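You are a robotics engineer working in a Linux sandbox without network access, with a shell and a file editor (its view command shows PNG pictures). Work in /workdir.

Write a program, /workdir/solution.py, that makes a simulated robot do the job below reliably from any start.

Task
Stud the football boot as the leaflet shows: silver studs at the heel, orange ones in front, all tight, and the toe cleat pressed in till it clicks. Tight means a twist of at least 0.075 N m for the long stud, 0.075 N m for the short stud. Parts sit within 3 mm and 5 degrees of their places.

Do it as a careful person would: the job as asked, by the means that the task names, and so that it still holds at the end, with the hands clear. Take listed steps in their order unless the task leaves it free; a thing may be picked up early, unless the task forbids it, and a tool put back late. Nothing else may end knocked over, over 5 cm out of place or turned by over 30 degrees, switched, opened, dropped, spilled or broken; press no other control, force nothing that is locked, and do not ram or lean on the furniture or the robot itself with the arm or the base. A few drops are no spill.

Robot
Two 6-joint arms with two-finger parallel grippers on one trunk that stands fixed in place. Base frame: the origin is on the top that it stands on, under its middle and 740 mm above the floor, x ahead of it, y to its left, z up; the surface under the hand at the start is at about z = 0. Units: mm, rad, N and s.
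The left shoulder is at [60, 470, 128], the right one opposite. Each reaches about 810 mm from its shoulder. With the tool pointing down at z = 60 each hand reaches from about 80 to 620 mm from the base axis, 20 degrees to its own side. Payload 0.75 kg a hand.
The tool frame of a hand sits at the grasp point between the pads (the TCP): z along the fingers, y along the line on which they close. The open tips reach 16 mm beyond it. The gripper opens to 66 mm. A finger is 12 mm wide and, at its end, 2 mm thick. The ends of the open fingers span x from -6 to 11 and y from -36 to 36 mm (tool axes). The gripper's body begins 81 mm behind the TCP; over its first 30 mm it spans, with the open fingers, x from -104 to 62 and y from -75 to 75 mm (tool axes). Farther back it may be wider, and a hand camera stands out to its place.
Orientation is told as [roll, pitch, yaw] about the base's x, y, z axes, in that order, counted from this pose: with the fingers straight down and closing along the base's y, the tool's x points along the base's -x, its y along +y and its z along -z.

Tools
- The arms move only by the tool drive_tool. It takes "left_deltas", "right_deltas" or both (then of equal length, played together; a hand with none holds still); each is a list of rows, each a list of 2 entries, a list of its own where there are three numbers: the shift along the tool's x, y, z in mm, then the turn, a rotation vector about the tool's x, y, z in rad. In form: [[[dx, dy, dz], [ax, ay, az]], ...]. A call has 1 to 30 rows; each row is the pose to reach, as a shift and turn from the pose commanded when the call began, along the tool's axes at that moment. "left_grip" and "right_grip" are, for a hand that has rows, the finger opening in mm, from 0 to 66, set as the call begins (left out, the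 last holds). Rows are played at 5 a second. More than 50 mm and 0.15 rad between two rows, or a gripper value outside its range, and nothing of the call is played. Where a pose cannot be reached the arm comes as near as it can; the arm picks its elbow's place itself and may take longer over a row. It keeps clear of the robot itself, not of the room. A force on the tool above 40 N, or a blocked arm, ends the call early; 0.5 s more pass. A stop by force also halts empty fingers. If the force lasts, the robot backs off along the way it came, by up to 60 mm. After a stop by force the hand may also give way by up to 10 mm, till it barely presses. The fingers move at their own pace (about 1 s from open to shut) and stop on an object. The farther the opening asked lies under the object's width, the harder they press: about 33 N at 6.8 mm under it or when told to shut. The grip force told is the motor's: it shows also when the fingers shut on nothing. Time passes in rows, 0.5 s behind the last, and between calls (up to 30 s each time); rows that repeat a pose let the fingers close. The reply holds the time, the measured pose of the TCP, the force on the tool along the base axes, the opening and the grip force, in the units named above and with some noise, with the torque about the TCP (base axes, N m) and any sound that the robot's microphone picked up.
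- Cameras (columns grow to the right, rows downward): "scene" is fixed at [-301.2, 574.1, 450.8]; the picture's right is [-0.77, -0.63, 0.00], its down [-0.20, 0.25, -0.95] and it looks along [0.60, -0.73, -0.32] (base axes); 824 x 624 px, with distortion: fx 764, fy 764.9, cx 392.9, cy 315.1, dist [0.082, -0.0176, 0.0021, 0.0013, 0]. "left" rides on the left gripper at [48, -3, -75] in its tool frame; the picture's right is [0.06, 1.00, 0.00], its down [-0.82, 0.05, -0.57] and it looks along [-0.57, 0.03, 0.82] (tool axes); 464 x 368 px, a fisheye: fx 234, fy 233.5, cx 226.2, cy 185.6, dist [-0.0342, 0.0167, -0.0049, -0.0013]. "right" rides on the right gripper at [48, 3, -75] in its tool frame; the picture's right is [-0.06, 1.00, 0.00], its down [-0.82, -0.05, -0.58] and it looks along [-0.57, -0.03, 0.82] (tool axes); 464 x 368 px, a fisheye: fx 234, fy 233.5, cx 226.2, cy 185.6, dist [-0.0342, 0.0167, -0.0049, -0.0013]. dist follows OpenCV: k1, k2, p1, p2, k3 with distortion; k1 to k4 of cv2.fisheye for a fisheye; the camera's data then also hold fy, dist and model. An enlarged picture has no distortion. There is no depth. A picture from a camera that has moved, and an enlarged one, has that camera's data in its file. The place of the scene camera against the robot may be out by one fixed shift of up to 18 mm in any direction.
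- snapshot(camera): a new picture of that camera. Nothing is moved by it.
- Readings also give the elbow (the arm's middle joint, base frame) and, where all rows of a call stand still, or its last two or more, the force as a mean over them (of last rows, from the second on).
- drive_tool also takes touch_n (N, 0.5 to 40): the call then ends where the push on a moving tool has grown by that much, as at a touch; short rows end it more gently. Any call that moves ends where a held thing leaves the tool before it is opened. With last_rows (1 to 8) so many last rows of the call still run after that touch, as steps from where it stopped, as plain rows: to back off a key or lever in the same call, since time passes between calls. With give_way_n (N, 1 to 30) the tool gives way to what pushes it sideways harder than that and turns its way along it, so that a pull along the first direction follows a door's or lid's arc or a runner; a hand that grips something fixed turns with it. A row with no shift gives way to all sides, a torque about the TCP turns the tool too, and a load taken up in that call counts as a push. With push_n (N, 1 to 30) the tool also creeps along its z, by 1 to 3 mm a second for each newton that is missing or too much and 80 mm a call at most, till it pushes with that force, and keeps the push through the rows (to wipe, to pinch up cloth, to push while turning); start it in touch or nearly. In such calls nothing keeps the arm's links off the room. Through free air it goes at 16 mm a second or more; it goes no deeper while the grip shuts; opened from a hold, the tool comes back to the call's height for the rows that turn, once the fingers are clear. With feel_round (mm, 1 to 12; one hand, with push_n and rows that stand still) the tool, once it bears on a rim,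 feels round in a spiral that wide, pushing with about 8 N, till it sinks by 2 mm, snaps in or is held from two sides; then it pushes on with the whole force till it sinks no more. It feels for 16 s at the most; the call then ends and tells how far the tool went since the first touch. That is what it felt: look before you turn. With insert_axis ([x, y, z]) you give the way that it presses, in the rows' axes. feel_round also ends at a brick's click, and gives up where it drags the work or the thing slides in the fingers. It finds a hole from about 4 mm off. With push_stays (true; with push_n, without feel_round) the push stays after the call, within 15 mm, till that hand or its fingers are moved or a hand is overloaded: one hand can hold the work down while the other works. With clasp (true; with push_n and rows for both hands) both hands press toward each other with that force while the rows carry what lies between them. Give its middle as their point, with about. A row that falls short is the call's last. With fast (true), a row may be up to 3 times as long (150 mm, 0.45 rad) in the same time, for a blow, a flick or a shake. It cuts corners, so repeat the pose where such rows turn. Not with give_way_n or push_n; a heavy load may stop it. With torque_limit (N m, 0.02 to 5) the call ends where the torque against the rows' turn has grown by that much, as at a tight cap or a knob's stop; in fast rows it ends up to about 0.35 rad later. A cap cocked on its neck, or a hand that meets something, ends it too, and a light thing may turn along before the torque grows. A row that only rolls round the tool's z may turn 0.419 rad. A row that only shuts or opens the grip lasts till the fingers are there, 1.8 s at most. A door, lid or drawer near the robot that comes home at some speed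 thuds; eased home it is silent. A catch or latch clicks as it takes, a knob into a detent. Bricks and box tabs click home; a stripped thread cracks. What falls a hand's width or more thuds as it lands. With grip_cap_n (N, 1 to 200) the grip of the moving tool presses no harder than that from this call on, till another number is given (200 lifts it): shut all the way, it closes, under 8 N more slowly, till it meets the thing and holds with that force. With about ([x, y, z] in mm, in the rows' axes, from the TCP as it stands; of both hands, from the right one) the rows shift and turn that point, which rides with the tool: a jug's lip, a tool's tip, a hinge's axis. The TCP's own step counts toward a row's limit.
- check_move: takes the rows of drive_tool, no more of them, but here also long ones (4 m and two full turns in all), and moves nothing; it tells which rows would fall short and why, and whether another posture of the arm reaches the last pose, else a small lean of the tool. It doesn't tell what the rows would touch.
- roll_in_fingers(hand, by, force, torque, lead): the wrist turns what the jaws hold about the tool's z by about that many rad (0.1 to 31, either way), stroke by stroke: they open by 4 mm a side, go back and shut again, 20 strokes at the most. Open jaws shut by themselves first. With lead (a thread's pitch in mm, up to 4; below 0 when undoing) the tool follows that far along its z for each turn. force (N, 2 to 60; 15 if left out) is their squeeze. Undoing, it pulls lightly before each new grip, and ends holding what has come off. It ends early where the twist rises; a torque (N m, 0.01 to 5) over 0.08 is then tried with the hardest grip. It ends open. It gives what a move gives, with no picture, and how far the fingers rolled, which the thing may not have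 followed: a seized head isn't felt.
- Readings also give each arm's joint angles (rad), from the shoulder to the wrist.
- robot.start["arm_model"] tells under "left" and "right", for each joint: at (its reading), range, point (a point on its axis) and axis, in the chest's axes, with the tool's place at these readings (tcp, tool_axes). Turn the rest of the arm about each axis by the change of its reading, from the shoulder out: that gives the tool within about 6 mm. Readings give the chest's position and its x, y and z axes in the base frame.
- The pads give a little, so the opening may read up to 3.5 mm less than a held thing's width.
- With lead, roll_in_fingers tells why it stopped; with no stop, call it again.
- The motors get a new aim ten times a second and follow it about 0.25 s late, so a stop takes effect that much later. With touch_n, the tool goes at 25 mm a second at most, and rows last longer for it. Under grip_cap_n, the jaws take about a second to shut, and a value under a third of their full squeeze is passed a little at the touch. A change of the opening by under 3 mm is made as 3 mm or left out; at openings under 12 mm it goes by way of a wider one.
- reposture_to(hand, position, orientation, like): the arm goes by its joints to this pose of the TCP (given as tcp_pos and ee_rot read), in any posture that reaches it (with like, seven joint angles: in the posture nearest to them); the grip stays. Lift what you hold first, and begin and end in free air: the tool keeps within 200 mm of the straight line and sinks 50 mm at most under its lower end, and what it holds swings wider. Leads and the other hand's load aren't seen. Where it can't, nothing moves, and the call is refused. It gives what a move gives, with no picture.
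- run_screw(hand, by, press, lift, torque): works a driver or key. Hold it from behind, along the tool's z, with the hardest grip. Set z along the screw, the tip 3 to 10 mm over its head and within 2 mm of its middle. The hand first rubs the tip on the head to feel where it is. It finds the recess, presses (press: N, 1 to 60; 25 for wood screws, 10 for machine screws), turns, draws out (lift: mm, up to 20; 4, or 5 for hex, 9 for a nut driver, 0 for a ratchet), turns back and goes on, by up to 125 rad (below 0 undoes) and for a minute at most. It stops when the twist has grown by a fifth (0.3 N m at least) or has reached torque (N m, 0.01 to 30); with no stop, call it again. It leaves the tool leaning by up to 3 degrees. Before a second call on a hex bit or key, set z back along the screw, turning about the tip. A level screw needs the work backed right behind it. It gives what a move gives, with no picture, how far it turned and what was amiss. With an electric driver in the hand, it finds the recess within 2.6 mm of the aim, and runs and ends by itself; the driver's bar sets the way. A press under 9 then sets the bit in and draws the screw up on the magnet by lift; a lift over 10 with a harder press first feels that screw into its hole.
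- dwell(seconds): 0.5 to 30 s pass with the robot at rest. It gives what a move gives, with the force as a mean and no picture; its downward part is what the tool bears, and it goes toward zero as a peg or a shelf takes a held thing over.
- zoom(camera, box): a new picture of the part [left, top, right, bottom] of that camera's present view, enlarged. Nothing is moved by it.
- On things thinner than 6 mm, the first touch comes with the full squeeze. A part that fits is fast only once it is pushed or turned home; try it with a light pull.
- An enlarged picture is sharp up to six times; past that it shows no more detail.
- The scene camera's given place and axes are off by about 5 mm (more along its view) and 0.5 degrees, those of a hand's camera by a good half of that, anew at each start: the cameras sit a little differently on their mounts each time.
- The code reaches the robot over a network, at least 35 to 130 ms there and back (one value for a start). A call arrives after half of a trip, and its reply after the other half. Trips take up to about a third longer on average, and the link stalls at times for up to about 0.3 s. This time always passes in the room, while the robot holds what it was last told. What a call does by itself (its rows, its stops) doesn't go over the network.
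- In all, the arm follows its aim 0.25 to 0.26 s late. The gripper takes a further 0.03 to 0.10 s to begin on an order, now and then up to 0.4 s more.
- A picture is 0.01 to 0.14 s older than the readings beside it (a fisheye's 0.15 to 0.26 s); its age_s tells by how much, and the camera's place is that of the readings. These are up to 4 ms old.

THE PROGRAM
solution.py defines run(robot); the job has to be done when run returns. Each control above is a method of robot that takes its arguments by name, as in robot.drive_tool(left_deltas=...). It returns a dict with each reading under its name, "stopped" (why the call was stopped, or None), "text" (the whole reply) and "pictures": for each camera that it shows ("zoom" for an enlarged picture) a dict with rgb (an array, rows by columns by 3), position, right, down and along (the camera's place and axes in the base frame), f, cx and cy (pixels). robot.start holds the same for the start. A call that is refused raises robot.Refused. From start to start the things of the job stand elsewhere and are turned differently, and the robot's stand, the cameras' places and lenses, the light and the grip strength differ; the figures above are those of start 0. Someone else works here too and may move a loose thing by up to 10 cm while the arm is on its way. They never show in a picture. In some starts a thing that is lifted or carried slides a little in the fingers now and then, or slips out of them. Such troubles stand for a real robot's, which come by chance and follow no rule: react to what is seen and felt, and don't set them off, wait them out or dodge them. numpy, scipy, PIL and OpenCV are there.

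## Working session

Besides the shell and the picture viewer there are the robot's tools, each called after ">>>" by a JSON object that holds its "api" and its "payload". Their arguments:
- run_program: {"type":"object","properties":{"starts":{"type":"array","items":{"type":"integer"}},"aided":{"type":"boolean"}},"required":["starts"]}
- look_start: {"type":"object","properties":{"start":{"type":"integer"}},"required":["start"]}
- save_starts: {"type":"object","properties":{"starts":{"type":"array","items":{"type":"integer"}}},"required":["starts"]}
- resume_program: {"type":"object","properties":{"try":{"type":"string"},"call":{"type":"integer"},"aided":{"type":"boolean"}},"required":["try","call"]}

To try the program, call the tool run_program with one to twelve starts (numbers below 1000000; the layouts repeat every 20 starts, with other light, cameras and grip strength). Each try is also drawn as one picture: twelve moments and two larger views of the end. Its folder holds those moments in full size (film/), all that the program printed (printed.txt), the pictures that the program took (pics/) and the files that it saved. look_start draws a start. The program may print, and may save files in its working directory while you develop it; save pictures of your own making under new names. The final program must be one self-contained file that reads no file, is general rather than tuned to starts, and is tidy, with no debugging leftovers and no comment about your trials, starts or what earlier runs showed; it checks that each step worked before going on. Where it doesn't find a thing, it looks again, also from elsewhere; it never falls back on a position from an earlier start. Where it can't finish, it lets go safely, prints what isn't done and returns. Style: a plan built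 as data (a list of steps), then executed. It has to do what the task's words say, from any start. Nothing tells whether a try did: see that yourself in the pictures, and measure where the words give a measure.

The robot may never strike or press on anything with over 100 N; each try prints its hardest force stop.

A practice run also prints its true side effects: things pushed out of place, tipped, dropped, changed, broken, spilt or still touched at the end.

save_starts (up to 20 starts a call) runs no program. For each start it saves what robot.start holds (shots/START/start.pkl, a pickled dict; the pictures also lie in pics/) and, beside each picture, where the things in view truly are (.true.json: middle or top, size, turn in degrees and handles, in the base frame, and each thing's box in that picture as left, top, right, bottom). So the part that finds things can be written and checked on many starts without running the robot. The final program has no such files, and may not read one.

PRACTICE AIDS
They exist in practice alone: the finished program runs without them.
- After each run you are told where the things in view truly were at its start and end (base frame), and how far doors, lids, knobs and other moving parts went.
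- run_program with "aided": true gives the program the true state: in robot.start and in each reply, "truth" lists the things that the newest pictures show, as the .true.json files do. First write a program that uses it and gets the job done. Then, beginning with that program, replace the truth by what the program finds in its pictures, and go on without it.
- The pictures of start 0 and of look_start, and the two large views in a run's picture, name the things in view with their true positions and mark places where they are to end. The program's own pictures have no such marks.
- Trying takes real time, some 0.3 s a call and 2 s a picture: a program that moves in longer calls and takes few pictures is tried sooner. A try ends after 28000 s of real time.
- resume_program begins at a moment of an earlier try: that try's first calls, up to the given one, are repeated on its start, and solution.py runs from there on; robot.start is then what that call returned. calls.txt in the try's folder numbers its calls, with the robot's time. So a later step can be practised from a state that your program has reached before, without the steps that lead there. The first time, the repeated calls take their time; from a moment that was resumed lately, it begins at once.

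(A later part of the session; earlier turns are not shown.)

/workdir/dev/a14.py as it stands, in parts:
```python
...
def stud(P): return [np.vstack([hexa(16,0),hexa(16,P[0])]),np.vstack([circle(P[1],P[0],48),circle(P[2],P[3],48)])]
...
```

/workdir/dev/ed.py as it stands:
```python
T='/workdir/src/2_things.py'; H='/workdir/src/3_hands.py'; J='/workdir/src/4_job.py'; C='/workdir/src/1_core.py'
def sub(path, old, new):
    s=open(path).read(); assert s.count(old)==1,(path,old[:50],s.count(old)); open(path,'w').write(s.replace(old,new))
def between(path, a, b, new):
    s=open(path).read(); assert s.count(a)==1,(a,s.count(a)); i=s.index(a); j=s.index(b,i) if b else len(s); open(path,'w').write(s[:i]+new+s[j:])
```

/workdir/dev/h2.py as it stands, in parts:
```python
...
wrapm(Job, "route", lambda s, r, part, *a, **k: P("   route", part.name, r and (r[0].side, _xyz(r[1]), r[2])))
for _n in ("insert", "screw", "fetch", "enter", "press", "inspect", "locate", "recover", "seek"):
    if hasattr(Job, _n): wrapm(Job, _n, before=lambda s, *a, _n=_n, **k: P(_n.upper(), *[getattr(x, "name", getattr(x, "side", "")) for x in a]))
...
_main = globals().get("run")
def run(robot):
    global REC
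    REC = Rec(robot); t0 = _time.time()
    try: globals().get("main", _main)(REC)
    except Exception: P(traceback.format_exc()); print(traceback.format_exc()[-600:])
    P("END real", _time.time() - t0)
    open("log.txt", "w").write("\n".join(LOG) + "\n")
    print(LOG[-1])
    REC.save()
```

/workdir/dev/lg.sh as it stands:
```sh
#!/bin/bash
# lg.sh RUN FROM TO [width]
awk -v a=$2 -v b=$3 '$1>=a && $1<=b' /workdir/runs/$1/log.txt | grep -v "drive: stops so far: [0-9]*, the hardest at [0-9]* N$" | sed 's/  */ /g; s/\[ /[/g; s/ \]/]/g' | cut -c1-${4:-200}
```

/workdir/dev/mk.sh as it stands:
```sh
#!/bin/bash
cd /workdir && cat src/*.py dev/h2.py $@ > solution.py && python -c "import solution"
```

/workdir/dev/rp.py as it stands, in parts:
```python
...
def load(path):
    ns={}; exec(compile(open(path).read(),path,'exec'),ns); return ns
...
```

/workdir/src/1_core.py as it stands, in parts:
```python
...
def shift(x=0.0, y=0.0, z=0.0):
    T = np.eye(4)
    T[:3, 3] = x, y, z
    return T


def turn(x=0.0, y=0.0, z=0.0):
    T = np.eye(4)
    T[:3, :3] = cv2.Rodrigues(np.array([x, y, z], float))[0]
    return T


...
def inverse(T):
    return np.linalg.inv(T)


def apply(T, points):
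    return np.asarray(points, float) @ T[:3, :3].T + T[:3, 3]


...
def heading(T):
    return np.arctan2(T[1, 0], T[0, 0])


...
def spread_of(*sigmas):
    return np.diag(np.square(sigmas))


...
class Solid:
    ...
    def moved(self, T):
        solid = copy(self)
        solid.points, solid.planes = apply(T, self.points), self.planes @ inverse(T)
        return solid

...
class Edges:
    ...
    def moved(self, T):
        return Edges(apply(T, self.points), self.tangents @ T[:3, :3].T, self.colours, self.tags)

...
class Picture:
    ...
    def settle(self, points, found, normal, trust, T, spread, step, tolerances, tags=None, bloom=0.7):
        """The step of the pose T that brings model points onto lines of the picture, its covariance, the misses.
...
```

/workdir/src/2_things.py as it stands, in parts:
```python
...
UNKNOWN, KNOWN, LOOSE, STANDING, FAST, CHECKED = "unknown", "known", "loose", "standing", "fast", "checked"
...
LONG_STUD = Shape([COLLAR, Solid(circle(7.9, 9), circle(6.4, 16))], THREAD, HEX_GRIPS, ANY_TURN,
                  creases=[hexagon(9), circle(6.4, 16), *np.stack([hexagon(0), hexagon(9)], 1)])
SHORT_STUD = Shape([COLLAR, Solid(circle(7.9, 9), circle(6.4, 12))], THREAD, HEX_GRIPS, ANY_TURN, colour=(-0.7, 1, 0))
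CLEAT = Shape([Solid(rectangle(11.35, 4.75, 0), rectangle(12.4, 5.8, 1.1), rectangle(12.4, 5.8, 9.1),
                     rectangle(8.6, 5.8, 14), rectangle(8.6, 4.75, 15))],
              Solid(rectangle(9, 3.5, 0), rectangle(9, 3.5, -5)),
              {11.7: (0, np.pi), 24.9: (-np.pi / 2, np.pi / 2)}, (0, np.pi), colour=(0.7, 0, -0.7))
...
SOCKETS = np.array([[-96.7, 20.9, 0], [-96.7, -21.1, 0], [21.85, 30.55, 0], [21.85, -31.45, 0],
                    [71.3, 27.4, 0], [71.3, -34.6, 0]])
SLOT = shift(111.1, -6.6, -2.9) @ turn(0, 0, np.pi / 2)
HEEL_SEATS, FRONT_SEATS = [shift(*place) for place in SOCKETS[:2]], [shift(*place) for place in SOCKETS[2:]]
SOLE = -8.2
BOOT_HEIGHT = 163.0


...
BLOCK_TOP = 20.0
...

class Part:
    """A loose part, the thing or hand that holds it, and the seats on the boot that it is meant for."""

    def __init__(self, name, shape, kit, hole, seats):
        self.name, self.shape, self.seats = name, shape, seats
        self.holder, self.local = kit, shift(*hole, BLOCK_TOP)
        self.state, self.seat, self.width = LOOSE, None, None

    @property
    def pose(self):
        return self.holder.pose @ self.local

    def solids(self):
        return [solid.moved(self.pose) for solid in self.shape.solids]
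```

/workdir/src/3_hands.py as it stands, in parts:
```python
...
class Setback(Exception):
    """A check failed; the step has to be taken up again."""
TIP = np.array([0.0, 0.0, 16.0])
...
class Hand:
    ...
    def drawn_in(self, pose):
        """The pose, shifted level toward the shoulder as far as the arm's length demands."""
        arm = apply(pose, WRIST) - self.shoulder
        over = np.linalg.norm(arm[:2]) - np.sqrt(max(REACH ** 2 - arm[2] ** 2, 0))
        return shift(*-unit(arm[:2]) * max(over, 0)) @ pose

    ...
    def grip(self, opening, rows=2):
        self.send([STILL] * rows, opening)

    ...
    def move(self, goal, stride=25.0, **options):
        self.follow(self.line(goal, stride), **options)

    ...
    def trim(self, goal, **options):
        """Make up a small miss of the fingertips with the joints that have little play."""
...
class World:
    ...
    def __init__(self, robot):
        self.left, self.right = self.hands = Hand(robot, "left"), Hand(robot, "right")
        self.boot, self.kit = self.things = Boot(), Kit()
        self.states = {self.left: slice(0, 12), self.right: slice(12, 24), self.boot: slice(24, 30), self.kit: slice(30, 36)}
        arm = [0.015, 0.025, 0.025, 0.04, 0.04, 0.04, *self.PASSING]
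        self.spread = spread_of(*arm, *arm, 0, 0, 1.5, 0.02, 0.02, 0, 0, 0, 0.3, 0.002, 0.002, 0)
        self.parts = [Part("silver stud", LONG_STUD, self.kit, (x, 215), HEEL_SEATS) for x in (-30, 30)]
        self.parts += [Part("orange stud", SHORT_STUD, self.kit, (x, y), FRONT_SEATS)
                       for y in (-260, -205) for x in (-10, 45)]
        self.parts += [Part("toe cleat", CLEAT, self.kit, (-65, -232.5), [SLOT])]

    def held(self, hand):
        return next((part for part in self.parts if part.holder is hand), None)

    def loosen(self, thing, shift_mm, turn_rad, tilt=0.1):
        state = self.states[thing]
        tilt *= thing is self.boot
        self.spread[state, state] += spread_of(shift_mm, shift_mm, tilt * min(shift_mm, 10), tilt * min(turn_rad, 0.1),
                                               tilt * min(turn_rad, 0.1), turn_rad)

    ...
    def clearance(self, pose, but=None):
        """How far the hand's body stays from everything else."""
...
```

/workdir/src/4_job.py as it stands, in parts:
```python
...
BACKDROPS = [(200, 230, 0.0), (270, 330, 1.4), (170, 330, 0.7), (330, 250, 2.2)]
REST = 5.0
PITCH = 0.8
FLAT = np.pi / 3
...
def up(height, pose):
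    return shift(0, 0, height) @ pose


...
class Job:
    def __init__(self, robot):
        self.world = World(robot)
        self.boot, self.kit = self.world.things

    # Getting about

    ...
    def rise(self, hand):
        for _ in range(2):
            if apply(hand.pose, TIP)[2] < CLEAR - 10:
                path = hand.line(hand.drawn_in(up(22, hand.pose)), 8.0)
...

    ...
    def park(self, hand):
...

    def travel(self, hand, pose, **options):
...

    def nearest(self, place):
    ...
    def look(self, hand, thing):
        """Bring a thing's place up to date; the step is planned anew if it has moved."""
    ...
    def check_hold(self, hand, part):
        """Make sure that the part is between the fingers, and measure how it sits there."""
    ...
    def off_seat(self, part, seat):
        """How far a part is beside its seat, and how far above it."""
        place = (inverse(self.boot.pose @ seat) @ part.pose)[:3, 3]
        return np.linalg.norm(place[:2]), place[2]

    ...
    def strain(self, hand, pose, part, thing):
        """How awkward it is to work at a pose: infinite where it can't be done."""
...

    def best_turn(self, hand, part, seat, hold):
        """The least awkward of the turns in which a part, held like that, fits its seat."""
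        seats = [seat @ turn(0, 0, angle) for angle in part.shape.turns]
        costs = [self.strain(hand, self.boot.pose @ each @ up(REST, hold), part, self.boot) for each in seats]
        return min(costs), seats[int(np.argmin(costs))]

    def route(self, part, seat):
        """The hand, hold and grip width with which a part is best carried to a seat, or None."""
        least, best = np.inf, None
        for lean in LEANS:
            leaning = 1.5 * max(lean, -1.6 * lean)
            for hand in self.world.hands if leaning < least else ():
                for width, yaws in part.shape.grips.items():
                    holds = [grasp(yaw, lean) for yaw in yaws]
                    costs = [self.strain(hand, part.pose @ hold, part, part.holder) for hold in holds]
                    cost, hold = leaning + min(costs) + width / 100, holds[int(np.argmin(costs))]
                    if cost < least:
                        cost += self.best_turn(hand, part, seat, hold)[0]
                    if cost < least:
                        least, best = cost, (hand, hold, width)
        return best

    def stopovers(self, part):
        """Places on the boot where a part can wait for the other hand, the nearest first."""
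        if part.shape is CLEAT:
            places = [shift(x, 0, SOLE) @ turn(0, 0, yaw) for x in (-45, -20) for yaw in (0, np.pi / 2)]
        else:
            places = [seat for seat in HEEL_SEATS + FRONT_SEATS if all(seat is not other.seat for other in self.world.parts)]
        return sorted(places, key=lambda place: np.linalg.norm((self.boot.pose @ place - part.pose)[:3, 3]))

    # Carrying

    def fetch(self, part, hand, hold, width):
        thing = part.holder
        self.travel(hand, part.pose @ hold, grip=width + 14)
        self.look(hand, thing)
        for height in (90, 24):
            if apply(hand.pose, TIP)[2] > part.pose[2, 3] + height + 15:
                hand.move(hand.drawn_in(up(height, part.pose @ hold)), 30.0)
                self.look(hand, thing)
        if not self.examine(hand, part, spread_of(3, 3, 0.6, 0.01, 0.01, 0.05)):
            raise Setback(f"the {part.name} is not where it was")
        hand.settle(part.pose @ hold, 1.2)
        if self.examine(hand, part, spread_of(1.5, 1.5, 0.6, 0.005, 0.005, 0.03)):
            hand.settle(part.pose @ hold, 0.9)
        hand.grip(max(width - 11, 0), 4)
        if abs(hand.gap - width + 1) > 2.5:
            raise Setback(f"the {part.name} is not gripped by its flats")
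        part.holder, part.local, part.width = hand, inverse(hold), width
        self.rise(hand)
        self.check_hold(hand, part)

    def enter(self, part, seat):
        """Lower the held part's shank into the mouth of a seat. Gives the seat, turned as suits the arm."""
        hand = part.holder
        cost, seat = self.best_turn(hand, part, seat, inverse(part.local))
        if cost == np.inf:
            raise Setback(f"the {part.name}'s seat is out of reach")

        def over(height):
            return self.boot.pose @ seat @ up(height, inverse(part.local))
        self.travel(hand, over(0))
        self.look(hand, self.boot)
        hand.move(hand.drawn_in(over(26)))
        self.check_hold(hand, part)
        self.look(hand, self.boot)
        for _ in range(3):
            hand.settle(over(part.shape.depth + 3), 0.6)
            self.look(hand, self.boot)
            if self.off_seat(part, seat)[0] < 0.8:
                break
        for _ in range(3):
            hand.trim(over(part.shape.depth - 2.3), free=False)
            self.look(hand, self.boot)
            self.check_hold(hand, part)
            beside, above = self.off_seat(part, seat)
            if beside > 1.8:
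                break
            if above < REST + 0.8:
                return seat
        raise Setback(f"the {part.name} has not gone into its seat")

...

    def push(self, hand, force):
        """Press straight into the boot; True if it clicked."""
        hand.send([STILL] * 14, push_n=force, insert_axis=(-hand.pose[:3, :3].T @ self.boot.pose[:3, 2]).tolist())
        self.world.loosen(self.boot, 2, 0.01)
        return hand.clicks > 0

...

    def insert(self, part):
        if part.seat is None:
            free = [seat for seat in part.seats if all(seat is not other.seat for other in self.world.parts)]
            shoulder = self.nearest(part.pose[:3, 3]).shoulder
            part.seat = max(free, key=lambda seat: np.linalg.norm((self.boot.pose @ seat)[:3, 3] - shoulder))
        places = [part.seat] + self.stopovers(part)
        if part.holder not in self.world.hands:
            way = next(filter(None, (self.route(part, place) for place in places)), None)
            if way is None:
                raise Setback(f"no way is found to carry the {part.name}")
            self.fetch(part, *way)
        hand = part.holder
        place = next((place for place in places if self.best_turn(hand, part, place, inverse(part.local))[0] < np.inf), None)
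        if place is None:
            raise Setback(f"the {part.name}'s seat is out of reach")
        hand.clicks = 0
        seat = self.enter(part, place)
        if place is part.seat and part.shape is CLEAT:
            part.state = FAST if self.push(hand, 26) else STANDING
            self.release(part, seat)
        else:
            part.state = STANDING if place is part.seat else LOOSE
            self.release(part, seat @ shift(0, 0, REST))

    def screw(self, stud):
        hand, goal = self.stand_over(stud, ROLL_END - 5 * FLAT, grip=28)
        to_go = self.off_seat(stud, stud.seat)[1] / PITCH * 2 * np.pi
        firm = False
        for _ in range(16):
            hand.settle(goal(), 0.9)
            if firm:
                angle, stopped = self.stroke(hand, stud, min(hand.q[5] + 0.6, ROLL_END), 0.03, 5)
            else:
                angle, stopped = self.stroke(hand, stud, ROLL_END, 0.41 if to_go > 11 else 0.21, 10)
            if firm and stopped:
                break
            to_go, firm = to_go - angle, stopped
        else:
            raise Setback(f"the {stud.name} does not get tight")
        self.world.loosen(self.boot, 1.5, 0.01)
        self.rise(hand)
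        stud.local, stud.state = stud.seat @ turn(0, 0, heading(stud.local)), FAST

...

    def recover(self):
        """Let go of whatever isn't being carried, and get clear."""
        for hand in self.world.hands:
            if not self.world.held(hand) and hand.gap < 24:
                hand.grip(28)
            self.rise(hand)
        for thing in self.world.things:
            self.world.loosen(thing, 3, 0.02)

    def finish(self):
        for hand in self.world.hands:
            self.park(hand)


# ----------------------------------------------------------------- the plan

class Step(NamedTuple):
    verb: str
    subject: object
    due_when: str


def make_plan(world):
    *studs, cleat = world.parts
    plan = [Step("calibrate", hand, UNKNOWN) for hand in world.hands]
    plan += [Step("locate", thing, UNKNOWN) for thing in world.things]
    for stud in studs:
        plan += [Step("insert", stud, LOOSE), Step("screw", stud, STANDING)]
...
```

```bash
cd /workdir && dev/lg.sh 019_start13 12 85 175 | grep -v "  grip\|renew"
```

```text
 13 12.5 find l kit board True pose [273.51 -29.85 0.01 -1.55 0.01]
 13 12.5 INSERT orange stud
 13 12.5 route orange stud ('right', array([-10.46, 0. , 16.39, -0. , 33.]), 16.0)
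 13 12.5 FETCH orange stud right hand 
 17 25.1 track r kit board True share 0.98 n 291 step [0.97 12.9 3.4] pose [276.83 -26.99 -0. -0.99 0.01]
 19 29.0 track r kit board True share 0.98 n 328 step [0.78 -0.15 0.85] pose [276.84 -27.02 -0. -0.98 0.01]
 21 31.1 track r kit board True share 0.97 n 348 step [-0.13 -0.49 0.66] pose [276.74 -27.76 -0.02 -0.84 0.03]
 22 31.1 measure orange stud share 1.00 step [-0.22 -0.2 -0.03 0.76 -0.81 0.16] local [-10.22 -260.2 19.97 0.15 1.11] in tool [-13.42 0.1 39.57] [([265.0, -285.0, 23.0], -90.0
 23 33.5 settle r [0.53 0.51 0.37]
 24 33.5 measure orange stud share 0.83 step [0.28 -0.4 -0.2 0.05 -0.35 0.08] local [-9.94 -260.61 19.78 0.23 0.35] in tool [-0.67 0.94 19.78] [([265.0, -285.0, 23.0], -90.0, 
 25 34.8 trim r [0.72 0.35 -0.1] sag [3.38 9.01 5.22 -2.11 1.95 7.3] fr [1.35 1.06 1.1 1.25 1.24 0.5]
 25 34.8 settle r [0.72 0.35 -0.1]
 26 36.6 grip (5.0, 4) q7 -1.22 F [-2.5, -1.6, 1.0] T [-0.13, -0.06, -0.03] gap 14.90 33.20
 28 39.4 measure orange stud share 0.76 step [-0.35 0.43 -0.63 0.57 -1.35 -0.05] local [-0.79 -0.43 19.78 0.07 31.65] in tool [-0.79 -0.43 19.78] [([266.0, -286.0, 216.0], -90
 28 39.4 ENTER orange stud 
 31 48.1 track r boot True share 0.91 n 75 step [-5.36 -0.91 0.79] pose [283.89 81.06 163.8 8.17 0.33]
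 33 49.5 measure orange stud share 0.98 step [-0.28 -0.39 0.83 -0.62 1.33 -0.08] local [-0.6 -0.03 18.93 0.16 32.98] in tool [-0.6 -0.03 18.93] [([186.0, 48.0, 192.0], 68.0, 2
 34 49.5 track r boot True share 0.93 n 80 step [0.42 -0. 1.13] pose [285.69 81.41 164.13 8.25 0.29]
 36 52.8 trim r [-0.32 -0.51 -1.48] sag [1.32 24.29 10.67 -4.84 -0.84 0.81] fr [1.5 1. 0.62 1.08 0.51 0.64]
 37 54.0 trim r [0.43 0.25 2.] sag [1.03 24.42 7.46 -4.51 0.65 1.79] fr [1.5 1. 0.5 1.08 0.5 0.64]
 38 55.2 trim r [0.22 0.25 -0.89] sag [1.01 24.14 9.21 -4.83 -1.3 0.86] fr [1.5 1. 0.5 1.08 0.5 0.5]
 39 56.4 trim r [0.22 0.25 -0.69] sag [0.89 24.2 10.19 -4.8 -2.59 0.12] fr [1.5 1. 0.57 1.08 0.66 0.66]
 39 56.4 settle r [0.22 0.25 -0.69]
 40 56.4 track r boot True share 0.93 n 105 step [-0.08 0.19 0.05] pose [286.05 81.57 164.18 8.28 0.3]
 40 56.4 off_seat [0.34 9.33]
 41 57.8 trim r [0.12 -0.14 -1.14] sag [0.89 24.2 10.19 -4.8 -2.59 0.12] fr [1.5 1. 0.57 1.08 0.66 0.66]
 42 57.8 track r boot True share 0.94 n 110 step [0. -0.01 0.02] pose [286.11 81.63 164.18 8.31 0.31]
 43 57.8 measure orange stud share 0.98 step [0.31 0.3 -0.6 1.16 -0.88 -0.01] local [-0.66 -0.33 19.61 0.17 32.11] in tool [-0.66 -0.33 19.61] [([185.0, 48.0, 170.0], 69.0, 1)
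 43 57.8 off_seat [0.39 2.99]
 44 59.3 grip (28.0,) q7 1.57 F [-2.7, -4.2, -3.0] T [0.13, -0.07, -0.11] gap 27.80 0.10
 45 61.3 SCREW orange stud
 48 70.3 track l boot True share 0.88 n 152 step [0.24 1.65 -2.23] pose [284.57 82.62 164.63 8.62 0.45]
 50 71.8 track l boot True share 0.79 n 147 step [0.56 0.96 -0.6] pose [284.28 82.84 164.76 8.7 0.52]
 51 71.8 measure orange stud share 1.00 step [0.17 -0.42 -0.29 0.75 -0.03 0.41] local [-96.64 -20.65 4.71 150.41 0.75] in tool [-1.62 1.12 42.55] [([185.0, 48.0, 166.0], 69.0,
 51 71.8 off_seat [174.68 4.71]
 53 75.2 trim l [-0.09 -0.56 0.98] sag [1.79 19.58 7.51 -0.64 0.08 -0.11] fr [0.81 0.86 1.34 1.15 1.24 1.08]
 53 75.2 settle l [-0.09 -0.56 0.98]
 54 76.6 grip (10,) q7 -1.95 F [-0.2, 0.8, -0.6] T [-0.04, 0.01, -0.02] gap 14.90 28.10
 56 81.2 roll [2.93 0.41 0. 0.62] q7 2.93 F [0.2, 1.4, 8.0] T [-0.01, 0.1, 0.03] gap 14.90 27.60 tip [192.02 46.63 171.59]
 58 86.7 roll [-2.31] q7 -2.30 F [1.8, -3.3, 2.7] T [0.14, 0.02, -0.04] gap 25.90 0.10 tip [192.77 46.22 172.11]
 59 86.7 measure orange stud share 0.96 step [-0.31 0.5 0.23 -0.27 -0.21 1.11] local [-96.06 -20.73 4.31 -127.82 0.34] in tool [-1.15 1.09 19.93] [([186.0, 47.0, 166.0], 151.0
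 60 88.2 trim l [-0.32 0.93 -1.74] sag [1.67 19.51 10.25 -0.36 -0.78 0.49] fr [0.81 0.86 1.15 1.15 1.35 1.21]
 61 89.4 trim l [0.03 0.45 -0.02] sag [2.08 19.65 10.1 -1.53 0.28 -3.36] fr [0.81 0.86 1.14 1.15 1.22 0.5]
 61 89.4 settle l [0.03 0.45 -0.02]
 62 90.6 grip (10,) q7 -2.32 F [-0.4, 4.6, 0.4] T [-0.09, -0.01, 0.0] gap 14.90 28.30
 64 95.8 roll [2.93 0.41 0. 0.67] q7 2.92 F [-2.3, 6.0, 10.5] T [0.04, 0.11, 0.03] gap 14.90 28.80 tip [191.44 47.15 170.71]
 66 101.2 roll [-2.31] q7 -2.31 F [0.9, 1.4, -2.2] T [-0.06, 0.05, -0.03] gap 25.90 0.00 tip [191.75 46.4 171.46]
 67 101.2 measure orange stud share 0.98 step [0.34 -0.54 0.33 -0.42 0.12 0.88] local [-96.44 -21.23 3.98 -68.02 0.43] in tool [-0.87 0.05 19.62] [([185.0, 47.0, 166.0], -149.
 68 102.6 trim l [0.85 -0.64 1.11] sag [1.37 20.01 7.89 -1.37 0.83 -0.] fr [0.61 0.86 1.3 1.15 1.29 1.25]
 69 103.8 trim l [0.19 0.38 -0.24] sag [0.55 19.48 9.04 -0.3 0.15 1.1] fr [0.84 0.86 1.22 1.15 1.29 1.49]
 69 103.8 settle l [0.19 0.38 -0.24]
 70 105.0 grip (10,) q7 -2.31 F [0.1, 1.5, 0.5] T [-0.07, 0.03, -0.04] gap 14.90 28.60
 72 109.9 roll [2.93 0.41 0. 0.67] q7 2.92 F [-3.0, 6.4, 7.2] T [0.02, 0.09, -0.01] gap 14.90 28.40 tip [191.23 47.46 170.2]
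 74 115.3 roll [-2.32] q7 -2.31 F [-0.7, 2.0, -1.8] T [-0.02, -0.01, -0.03] gap 25.90 0.00 tip [191.03 46.95 170.72]
 75 115.3 measure orange stud share 0.96 step [0.24 0.22 0.72 -0.03 0.39 0.72] local [-96.18 -21.05 4.03 -7.18 0.39] in tool [-1.08 -0.96 18.81] [([186.0, 47.0, 166.0], -88.0,
 76 116.7 trim l [0.46 -1. 0.17] sag [0.59 19.23 9.1 -0.66 -2.24 0.73] fr [0.85 0.86 1.21 1.15 0.99 1.41]
 77 117.9 trim l [-0.31 1.14 -0.86] sag [0.59 19.07 10.68 -0.76 -1.46 0.18] fr [0.85 0.86 1.1 1.15 0.9 1.41]
 78 119.1 trim l [0.24 -1.09 0.07] sag [0.49 19.55 9.84 -0.34 -2.81 -0.04] fr [0.85 0.86 1.04 1.15 0.73 1.46]
 79 120.5 trim l [0.01 -0.24 0.43] sag [0.43 19.33 9.52 -0.08 -3. -0.39] fr [0.85 0.86 1.04 1.15 0.75 1.5]
 79 120.5 settle l [0.01 -0.24 0.43]
 80 121.9 grip (10,) q7 -2.33 F [-1.0, 0.9, 0.4] T [0.0, 0.01, -0.02] gap 14.90 29.10
 82 126.8 roll [2.93 0.41 0. 0.67] q7 2.92 F [-1.2, 2.8, 9.8] T [-0.04, 0.09, 0.05] gap 14.90 28.30 tip [191.5 47.01 170.7]
 84 131.8 roll [-2.31] q7 -2.31 F [-1.9, 4.0, -3.0] T [-0.15, -0.04, 0.02] gap 25.90 0.00 tip [191.62 46.89 171.41]
 85 131.8 measure orange stud share 0.99 step [0.19 -0.48 0.66 0.31 0.11 0.74] local [-95.68 -21.2 4.02 52.49 0.33] in tool [-1.01 -0.93 19.5] [([186.0, 47.0, 166.0], -29.0, 0
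```

```bash
cd /workdir && python dev/rp.py 019_start13 42,43,48,50,51,59,67,85 - 0.7
```

```text
shown
```

View /workdir/pics/m.png

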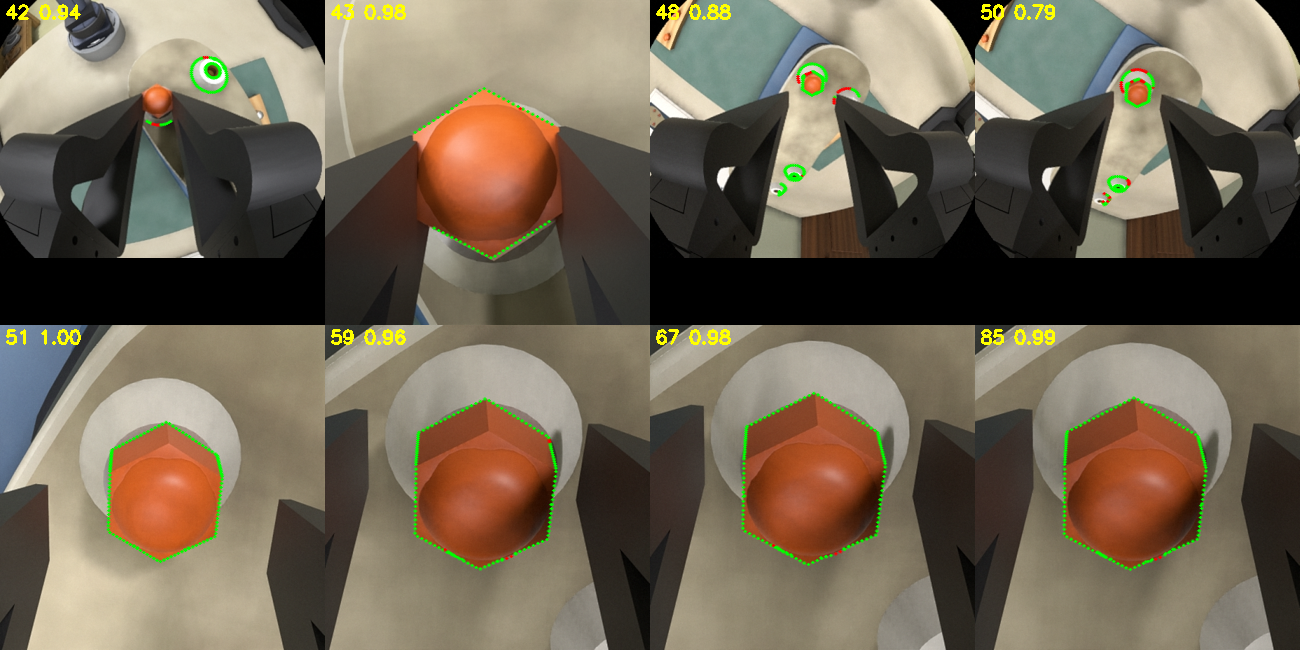

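```bash
cd /workdir && PYTHONPATH=dev python - <<'EOF'
from ed import *
sub(T,'''HEEL_SEATS, FRONT_SEATS = [shift(*place) for place in SOCKETS[:2]], [shift(*place) for place in SOCKETS[2:]]
''','')
between(T,'class Part:',None,'''class Place:
    """A hole or spot on the boot or the kit, and how far above it a part's head comes to rest."""

    def __init__(self, thing, local, rest=0.0):
        self.thing, self.local, self.rest = thing, local, rest

    @property
    def pose(self):
        return self.thing.pose @ self.local


class Part:
    """A loose part, the thing or hand that holds it, and the seats on the boot that it is meant for."""

    def __init__(self, name, shape, hole, seats):
        self.name, self.shape, self.hole, self.seats = name, shape, hole, seats
        self.holder, self.local = hole.thing, hole.local
        self.state, self.seat, self.width = LOOSE, None, None

    @property
    def pose(self):
        return self.holder.pose @ self.local

    def solids(self):
        return [solid.moved(self.pose) for solid in self.shape.solids]
''')
sub(T,'SOLE = -8.2\n','SOLE = -8.2\nTHREAD_START = 5.0\n')
between(H,'        self.parts = [Part("silver','    def held(self','''        self.sockets = [Place(self.boot, shift(*socket), THREAD_START) for socket in SOCKETS]
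        self.parts = [Part(name, shape, Place(self.kit, shift(*hole, BLOCK_TOP)), seats) for name, shape, holes, seats in (
            ("silver stud", LONG_STUD, [(-30, 215), (30, 215)], self.sockets[:2]),
            ("orange stud", SHORT_STUD, [(-10, -260), (45, -260), (-10, -205), (45, -205)], self.sockets[2:]),
            ("toe cleat", CLEAT, [(-65, -232.5)], [Place(self.boot, SLOT, 1.0)])) for hole in holes]

''')
sub(J,'REST = 5.0\n','')
sub(J,'''(inverse(self.boot.pose @ seat) @ part.pose)[:3, 3]''','''(inverse(seat.pose) @ part.pose)[:3, 3]''')
between(J,'    def best_turn(self','    def route(self','''    def best_turn(self, hand, part, place, hold):
        """The least awkward of the turns in which a part, held like that, fits a place."""
        turns = [turn(0, 0, angle) for angle in part.shape.turns]
        costs = [self.strain(hand, place.pose @ each @ up(place.rest, hold), part, place.thing) for each in turns]
        return min(costs), turns[int(np.argmin(costs))]

''')
between(J,'    def stopovers(self','    # Carrying','''    def vacant(self, seats):
        return [seat for seat in seats if all(seat is not part.seat for part in self.world.parts)]

    def stopovers(self, part):
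        """Places where a part can wait for the other hand, the nearest first. In a wrong socket a stud sinks right in."""
        if part.shape is CLEAT:
            places = [Place(self.boot, shift(x, 0, SOLE) @ turn(0, 0, yaw), part.shape.depth)
                      for x in (-45, -20) for yaw in (0, np.pi / 2)]
        else:
            places = [seat if seat in part.seats else Place(self.boot, seat.local) for seat in self.vacant(self.world.sockets)]
        places = [place for place in places if part.holder in self.world.hands or self.off_seat(part, place)[0] > 30]
        return sorted(places, key=lambda place: np.linalg.norm((place.pose - part.pose)[:3, 3]))

''')
between(J,'    def enter(self','    def push(self','''    def lodge(self, part, places):
        """Lower the held part into the first of the places that the hand reaches. Gives it, and the part's pose on it."""
        hand = part.holder
        choices = ((place, *self.best_turn(hand, part, place, inverse(part.local))) for place in places)
        place, _, turned = next((choice for choice in choices if choice[1] < np.inf), [None] * 3)
        if place is None:
            raise Setback(f"no place for the {part.name} is in reach")

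        def over(height):
            return place.pose @ turned @ up(height, inverse(part.local))
        self.travel(hand, over(0))
        self.look(hand, place.thing)
        hand.move(hand.drawn_in(over(26)))
        self.check_hold(hand, part)
        self.look(hand, place.thing)
        for _ in range(3):
            hand.settle(over(part.shape.depth + 3), 0.6)
            self.look(hand, place.thing)
            if self.off_seat(part, place)[0] < 0.8:
                break
        depth = max(place.rest, part.shape.depth - 3)
        for _ in range(3):
            hand.trim(over(depth - 0.5), free=False)
            self.look(hand, place.thing)
            self.check_hold(hand, part)
            beside, above = self.off_seat(part, place)
            if beside > 1.8:
                break
            if above < depth + 0.7:
                return place, place.local @ turned @ shift(0, 0, place.rest)
        raise Setback(f"the {part.name} has not gone into its place")

    def release(self, part, thing, local):
        hand = part.holder
        hand.grip(part.width + 12)
        part.holder, part.local = thing, local
        self.rise(hand)

''')
sub(J,'''spread_of(3, 3, 0.6, 0.01, 0.01, 0.05)''','''spread_of(3, 3, 0.6 if thing is self.kit else 1.5, 0.01, 0.01, 0.05)''')
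between(J,'    def insert(self','    def screw(self','''    def insert(self, part):
        if part.seat is None:
            shoulder = self.nearest(part.pose[:3, 3]).shoulder
            part.seat = max(self.vacant(part.seats), key=lambda seat: np.linalg.norm(seat.pose[:3, 3] - shoulder))
        places = [part.seat] + self.stopovers(part)
        if part.holder not in self.world.hands:
            way = next(filter(None, (self.route(part, place) for place in places)), None)
            if way is None:
                raise Setback(f"no way is found to carry the {part.name}")
            self.fetch(part, *way)
        hand = part.holder
        hand.clicks = 0
        place, local = self.lodge(part, places)
        if place is part.seat:
            part.state = FAST if part.shape is CLEAT and self.push(hand, 26) else STANDING
        self.release(part, self.boot, local @ shift(0, 0, -place.rest * (part.state == FAST)))

''')
sub(J,'stud.seat @ turn(0, 0, heading(stud.local)), FAST','stud.seat.local @ turn(0, 0, heading(stud.local)), FAST')
between(J,'    def recover(self','# ----------------------------------------------------------------- the plan','''    def recover(self):
        """Let go of whatever isn't being carried, and get clear."""
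        for hand in self.world.hands:
            with suppress(*self.troubles):
                if not self.world.held(hand) and hand.gap < 26:
                    hand.grip(hand.gap + 12)
                self.rise(hand)
        for thing in self.world.things:
            self.world.loosen(thing, 3, 0.02)

    def finish(self):
        """Set down what is still held, and take both hands out of the way."""
        for hand in self.world.hands:
            part = self.world.held(hand)
            for places in ([part.hole], self.stopovers(part)) if part else ():
                with suppress(*self.troubles):
                    if part.holder is hand:
                        place, local = self.lodge(part, places)
                        self.release(part, place.thing, local)
            with suppress(*self.troubles):
                self.park(hand)
                if self.world.held(hand):
                    hand.move(up(20 - apply(hand.pose, TIP)[2], hand.pose), touch_n=15)
                    self.release(part, self.kit, inverse(self.kit.pose) @ part.pose)


''')
sub(J,'''        self.boot, self.kit = self.world.things
''','''        self.boot, self.kit = self.world.things
        self.troubles = Setback, robot.Refused
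''')
between(J,'def run(robot):',None,'''def run(robot):
    job = Job(robot)
    plan = make_plan(job.world)
    setbacks = dict.fromkeys(plan, 0)
    while step := next((step for step in plan if step.subject.state == step.due_when), None):
        try:
            getattr(job, step.verb)(step.subject)
        except job.troubles as reason:
            print(f"{step.verb} {step.subject.name}: {reason}")
            job.recover()
            setbacks[step] += 1
            if setbacks[step] > 5:
                break
    job.finish()
    for part in job.world.parts:
        if part.state != CHECKED:
            print(f"Not done: a {part.name} is {part.state}.")
''')
EOF
sed -i 's/"insert", "screw", "fetch", "enter"/"insert", "screw", "fetch", "lodge"/' dev/h2.py; grep -n "REST\|_SEATS\|enter" src/*.py; dev/mk.sh
cat > dev/b3.py <<'EOF'
import sys,json,time,pickle; sys.path.insert(0,'/workdir/dev')
import numpy as np,glob
ns={}; exec(compile(''.join(open(f).read() for f in sorted(glob.glob('/workdir/src/*.py'))),'all','exec'),ns); globals().update(ns)
np.set_printoptions(precision=2,suppress=True,linewidth=200)
L=json.load(open('/workdir/dev/layouts.json')); L['10'][2]=[275,-25,10]
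class R: Refused=ValueError
for k in (sys.argv[1:] or L):
    b,by,kp,ky=L[k]
    r=R(); r.start=pickle.load(open(f'/workdir/shots/{k}/start.pkl','rb'))
    job=Job(r); w=job.world
    job.boot.pose=shift(b[0],b[1],163)@turn(0,0,np.radians(by)); job.kit.pose=shift(kp[0],kp[1],0)@turn(0,0,np.radians(ky))
    out=[]; t=time.time()
    for p in w.parts:
        sh=job.nearest(p.pose[:3,3]).shoulder
        p.seat=max(job.vacant(p.seats),key=lambda s:np.linalg.norm(s.pose[:3,3]-sh)); txt=''
        for n in range(3):
            place,way=next(((pl,wy) for pl in [p.seat]+job.stopovers(p) if (wy:=job.route(p,pl))),(None,None))
            if way is None: txt+='NONE'; break
            h,hold,width=way; c,tn=job.best_turn(h,p,place,hold); goal=place.pose@tn@up(place.rest,hold)
            txt+='%s%+3.0f w%2.0f c%2.0f/%2.0f'%(h.side[0],-np.degrees(np.arcsin(hold[2,0])),width,w.clearance(p.pose@hold,p),w.clearance(goal,p))
            p.holder,p.local=job.boot,place.local@tn
            if place is p.seat: break
            txt+=' > '
        out.append(txt)
    print(k.rjust(2),' | '.join(out),'%.1fs'%(time.time()-t))
EOF
python dev/b3.py
```

```text
 0 l -0 w16 c26/32 | l -0 w16 c26/23 | r -0 w16 c18/32 | r -0 w16 c22/25 | r-15 w16 c14/27 | r-15 w16 c21/19 | r -0 w12 c26/16 3.2s
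 1 l -0 w16 c18/32 | l -0 w16 c26/22 | r -0 w16 c18/32 | r -0 w16 c22/29 | r -8 w16 c19/22 | r -0 w16 c26/22 | r -0 w25 c26/18 2.2s
 2 l-22 w16 c13/26 | l-28 w16 c19/25 | r+15 w16 c22/29 | r +8 w16 c25/25 | r -0 w16 c26/25 | r -0 w16 c26/24 | r -0 w12 c26/16 2.4s
 3 l-22 w16 c21/26 | l-15 w16 c23/23 | r -0 w16 c18/32 | r -0 w16 c22/29 | r -0 w16 c26/26 | r -0 w16 c26/23 | r -0 w12 c26/16 2.5s
 4 l-15 w16 c14/28 | l -8 w16 c19/24 | r -0 w16 c18/32 | r -0 w16 c22/29 | r -0 w16 c22/25 | r -0 w16 c21/22 | r -0 w12 c26/16 2.4s
 5 l-15 w16 c14/28 | l-15 w16 c19/23 | r-22 w16 c21/26 | r-22 w16 c21/22 | r-15 w16 c23/25 | r -8 w16 c25/21 | r-33 w25 c17/ 7 2.2s
 6 l-22 w16 c21/26 | l -8 w16 c25/24 | r -0 w16 c18/32 | r -0 w16 c22/24 | r -0 w16 c26/27 | r -0 w16 c26/22 | r -0 w12 c26/16 1.9s
 7 l-22 w16 c21/26 | l -8 w16 c25/24 | r-15 w16 c22/28 | r -0 w16 c22/24 | r -0 w16 c18/27 | r -0 w16 c21/22 | r-15 w25 c23/12 2.2s
 8 l -0 w16 c26/32 | l -0 w16 c26/22 | r-15 w16 c17/28 | r-15 w16 c23/25 | r -0 w16 c26/29 | r -0 w16 c26/22 | r+15 w12 c24/13 2.1s
 9 l -0 w16 c26/32 | l -0 w16 c26/22 | r -8 w16 c18/30 | r -0 w16 c26/24 | r-22 w16 c10/24 | r-22 w16 c16/24 | r -0 w25 c26/19 2.4s
10 l-28 w16 c19/24 | l-22 w16 c21/26 | r -8 w16 c16/30 | r -8 w16 c25/28 | r -0 w16 c18/23 | r -0 w16 c26/23 | r+22 w25 c23/12 2.3s
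11 r-28 w16 c19/24 | l-22 w16 c21/26 | r -0 w16 c18/32 | r -0 w16 c22/26 | r -0 w16 c18/29 | r -0 w16 c26/22 | r -0 w12 c26/15 2.1s
12 l -0 w16 c26/32 | l -0 w16 c26/22 | r+22 w16 c23/28 | r+15 w16 c24/27 | r-15 w16 c23/22 | r +8 w16 c26/25 | r -0 w25 c26/17 1.9s
13 l-22 w16 c14/26 | l-22 w16 c21/26 | r-33 w16 c17/22 | r-28 w16 c19/24 | r-22 w16 c21/26 | r-15 w16 c23/26 | r+15 w25 c24/14 > l -0 w12 c27/15 3.1s
14 l -0 w16 c24/32 | l -0 w16 c24/22 | r-22 w16 c21/26 | r-15 w16 c23/25 | r -8 w16 c25/23 | r -0 w16 c26/22 | r-15 w12 c23/10 2.0s
15 l -0 w16 c25/32 | l -0 w16 c26/22 | r-15 w16 c17/28 | r-15 w16 c23/25 | r -0 w16 c26/29 | r -0 w16 c26/22 | r +8 w12 c26/15 2.0s
16 l-15 w16 c23/28 | l -0 w16 c20/22 | r-15 w16 c17/28 | r -8 w16 c20/24 | r -8 w16 c25/24 | r -0 w16 c26/22 | r-22 w25 c21/10 1.9s
17 l-15 w16 c23/28 | l -0 w16 c26/23 | r -0 w16 c18/32 | r -0 w16 c22/26 | r -0 w16 c26/29 | r -0 w16 c26/22 | r -0 w12 c26/15 1.9s
18 l-28 w16 c19/24 | l-22 w16 c21/26 | r -0 w16 c18/32 | r -0 w16 c22/24 | r -0 w16 c26/25 | r -0 w16 c24/22 | r -0 w12 c26/15 2.0s
19 l -8 w16 c16/30 | l -0 w16 c26/22 | r-28 w16 c17/25 | r-22 w16 c21/22 | r+15 w16 c22/29 | r +8 w16 c26/25 | r +8 w25 c26/19 2.3s
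```

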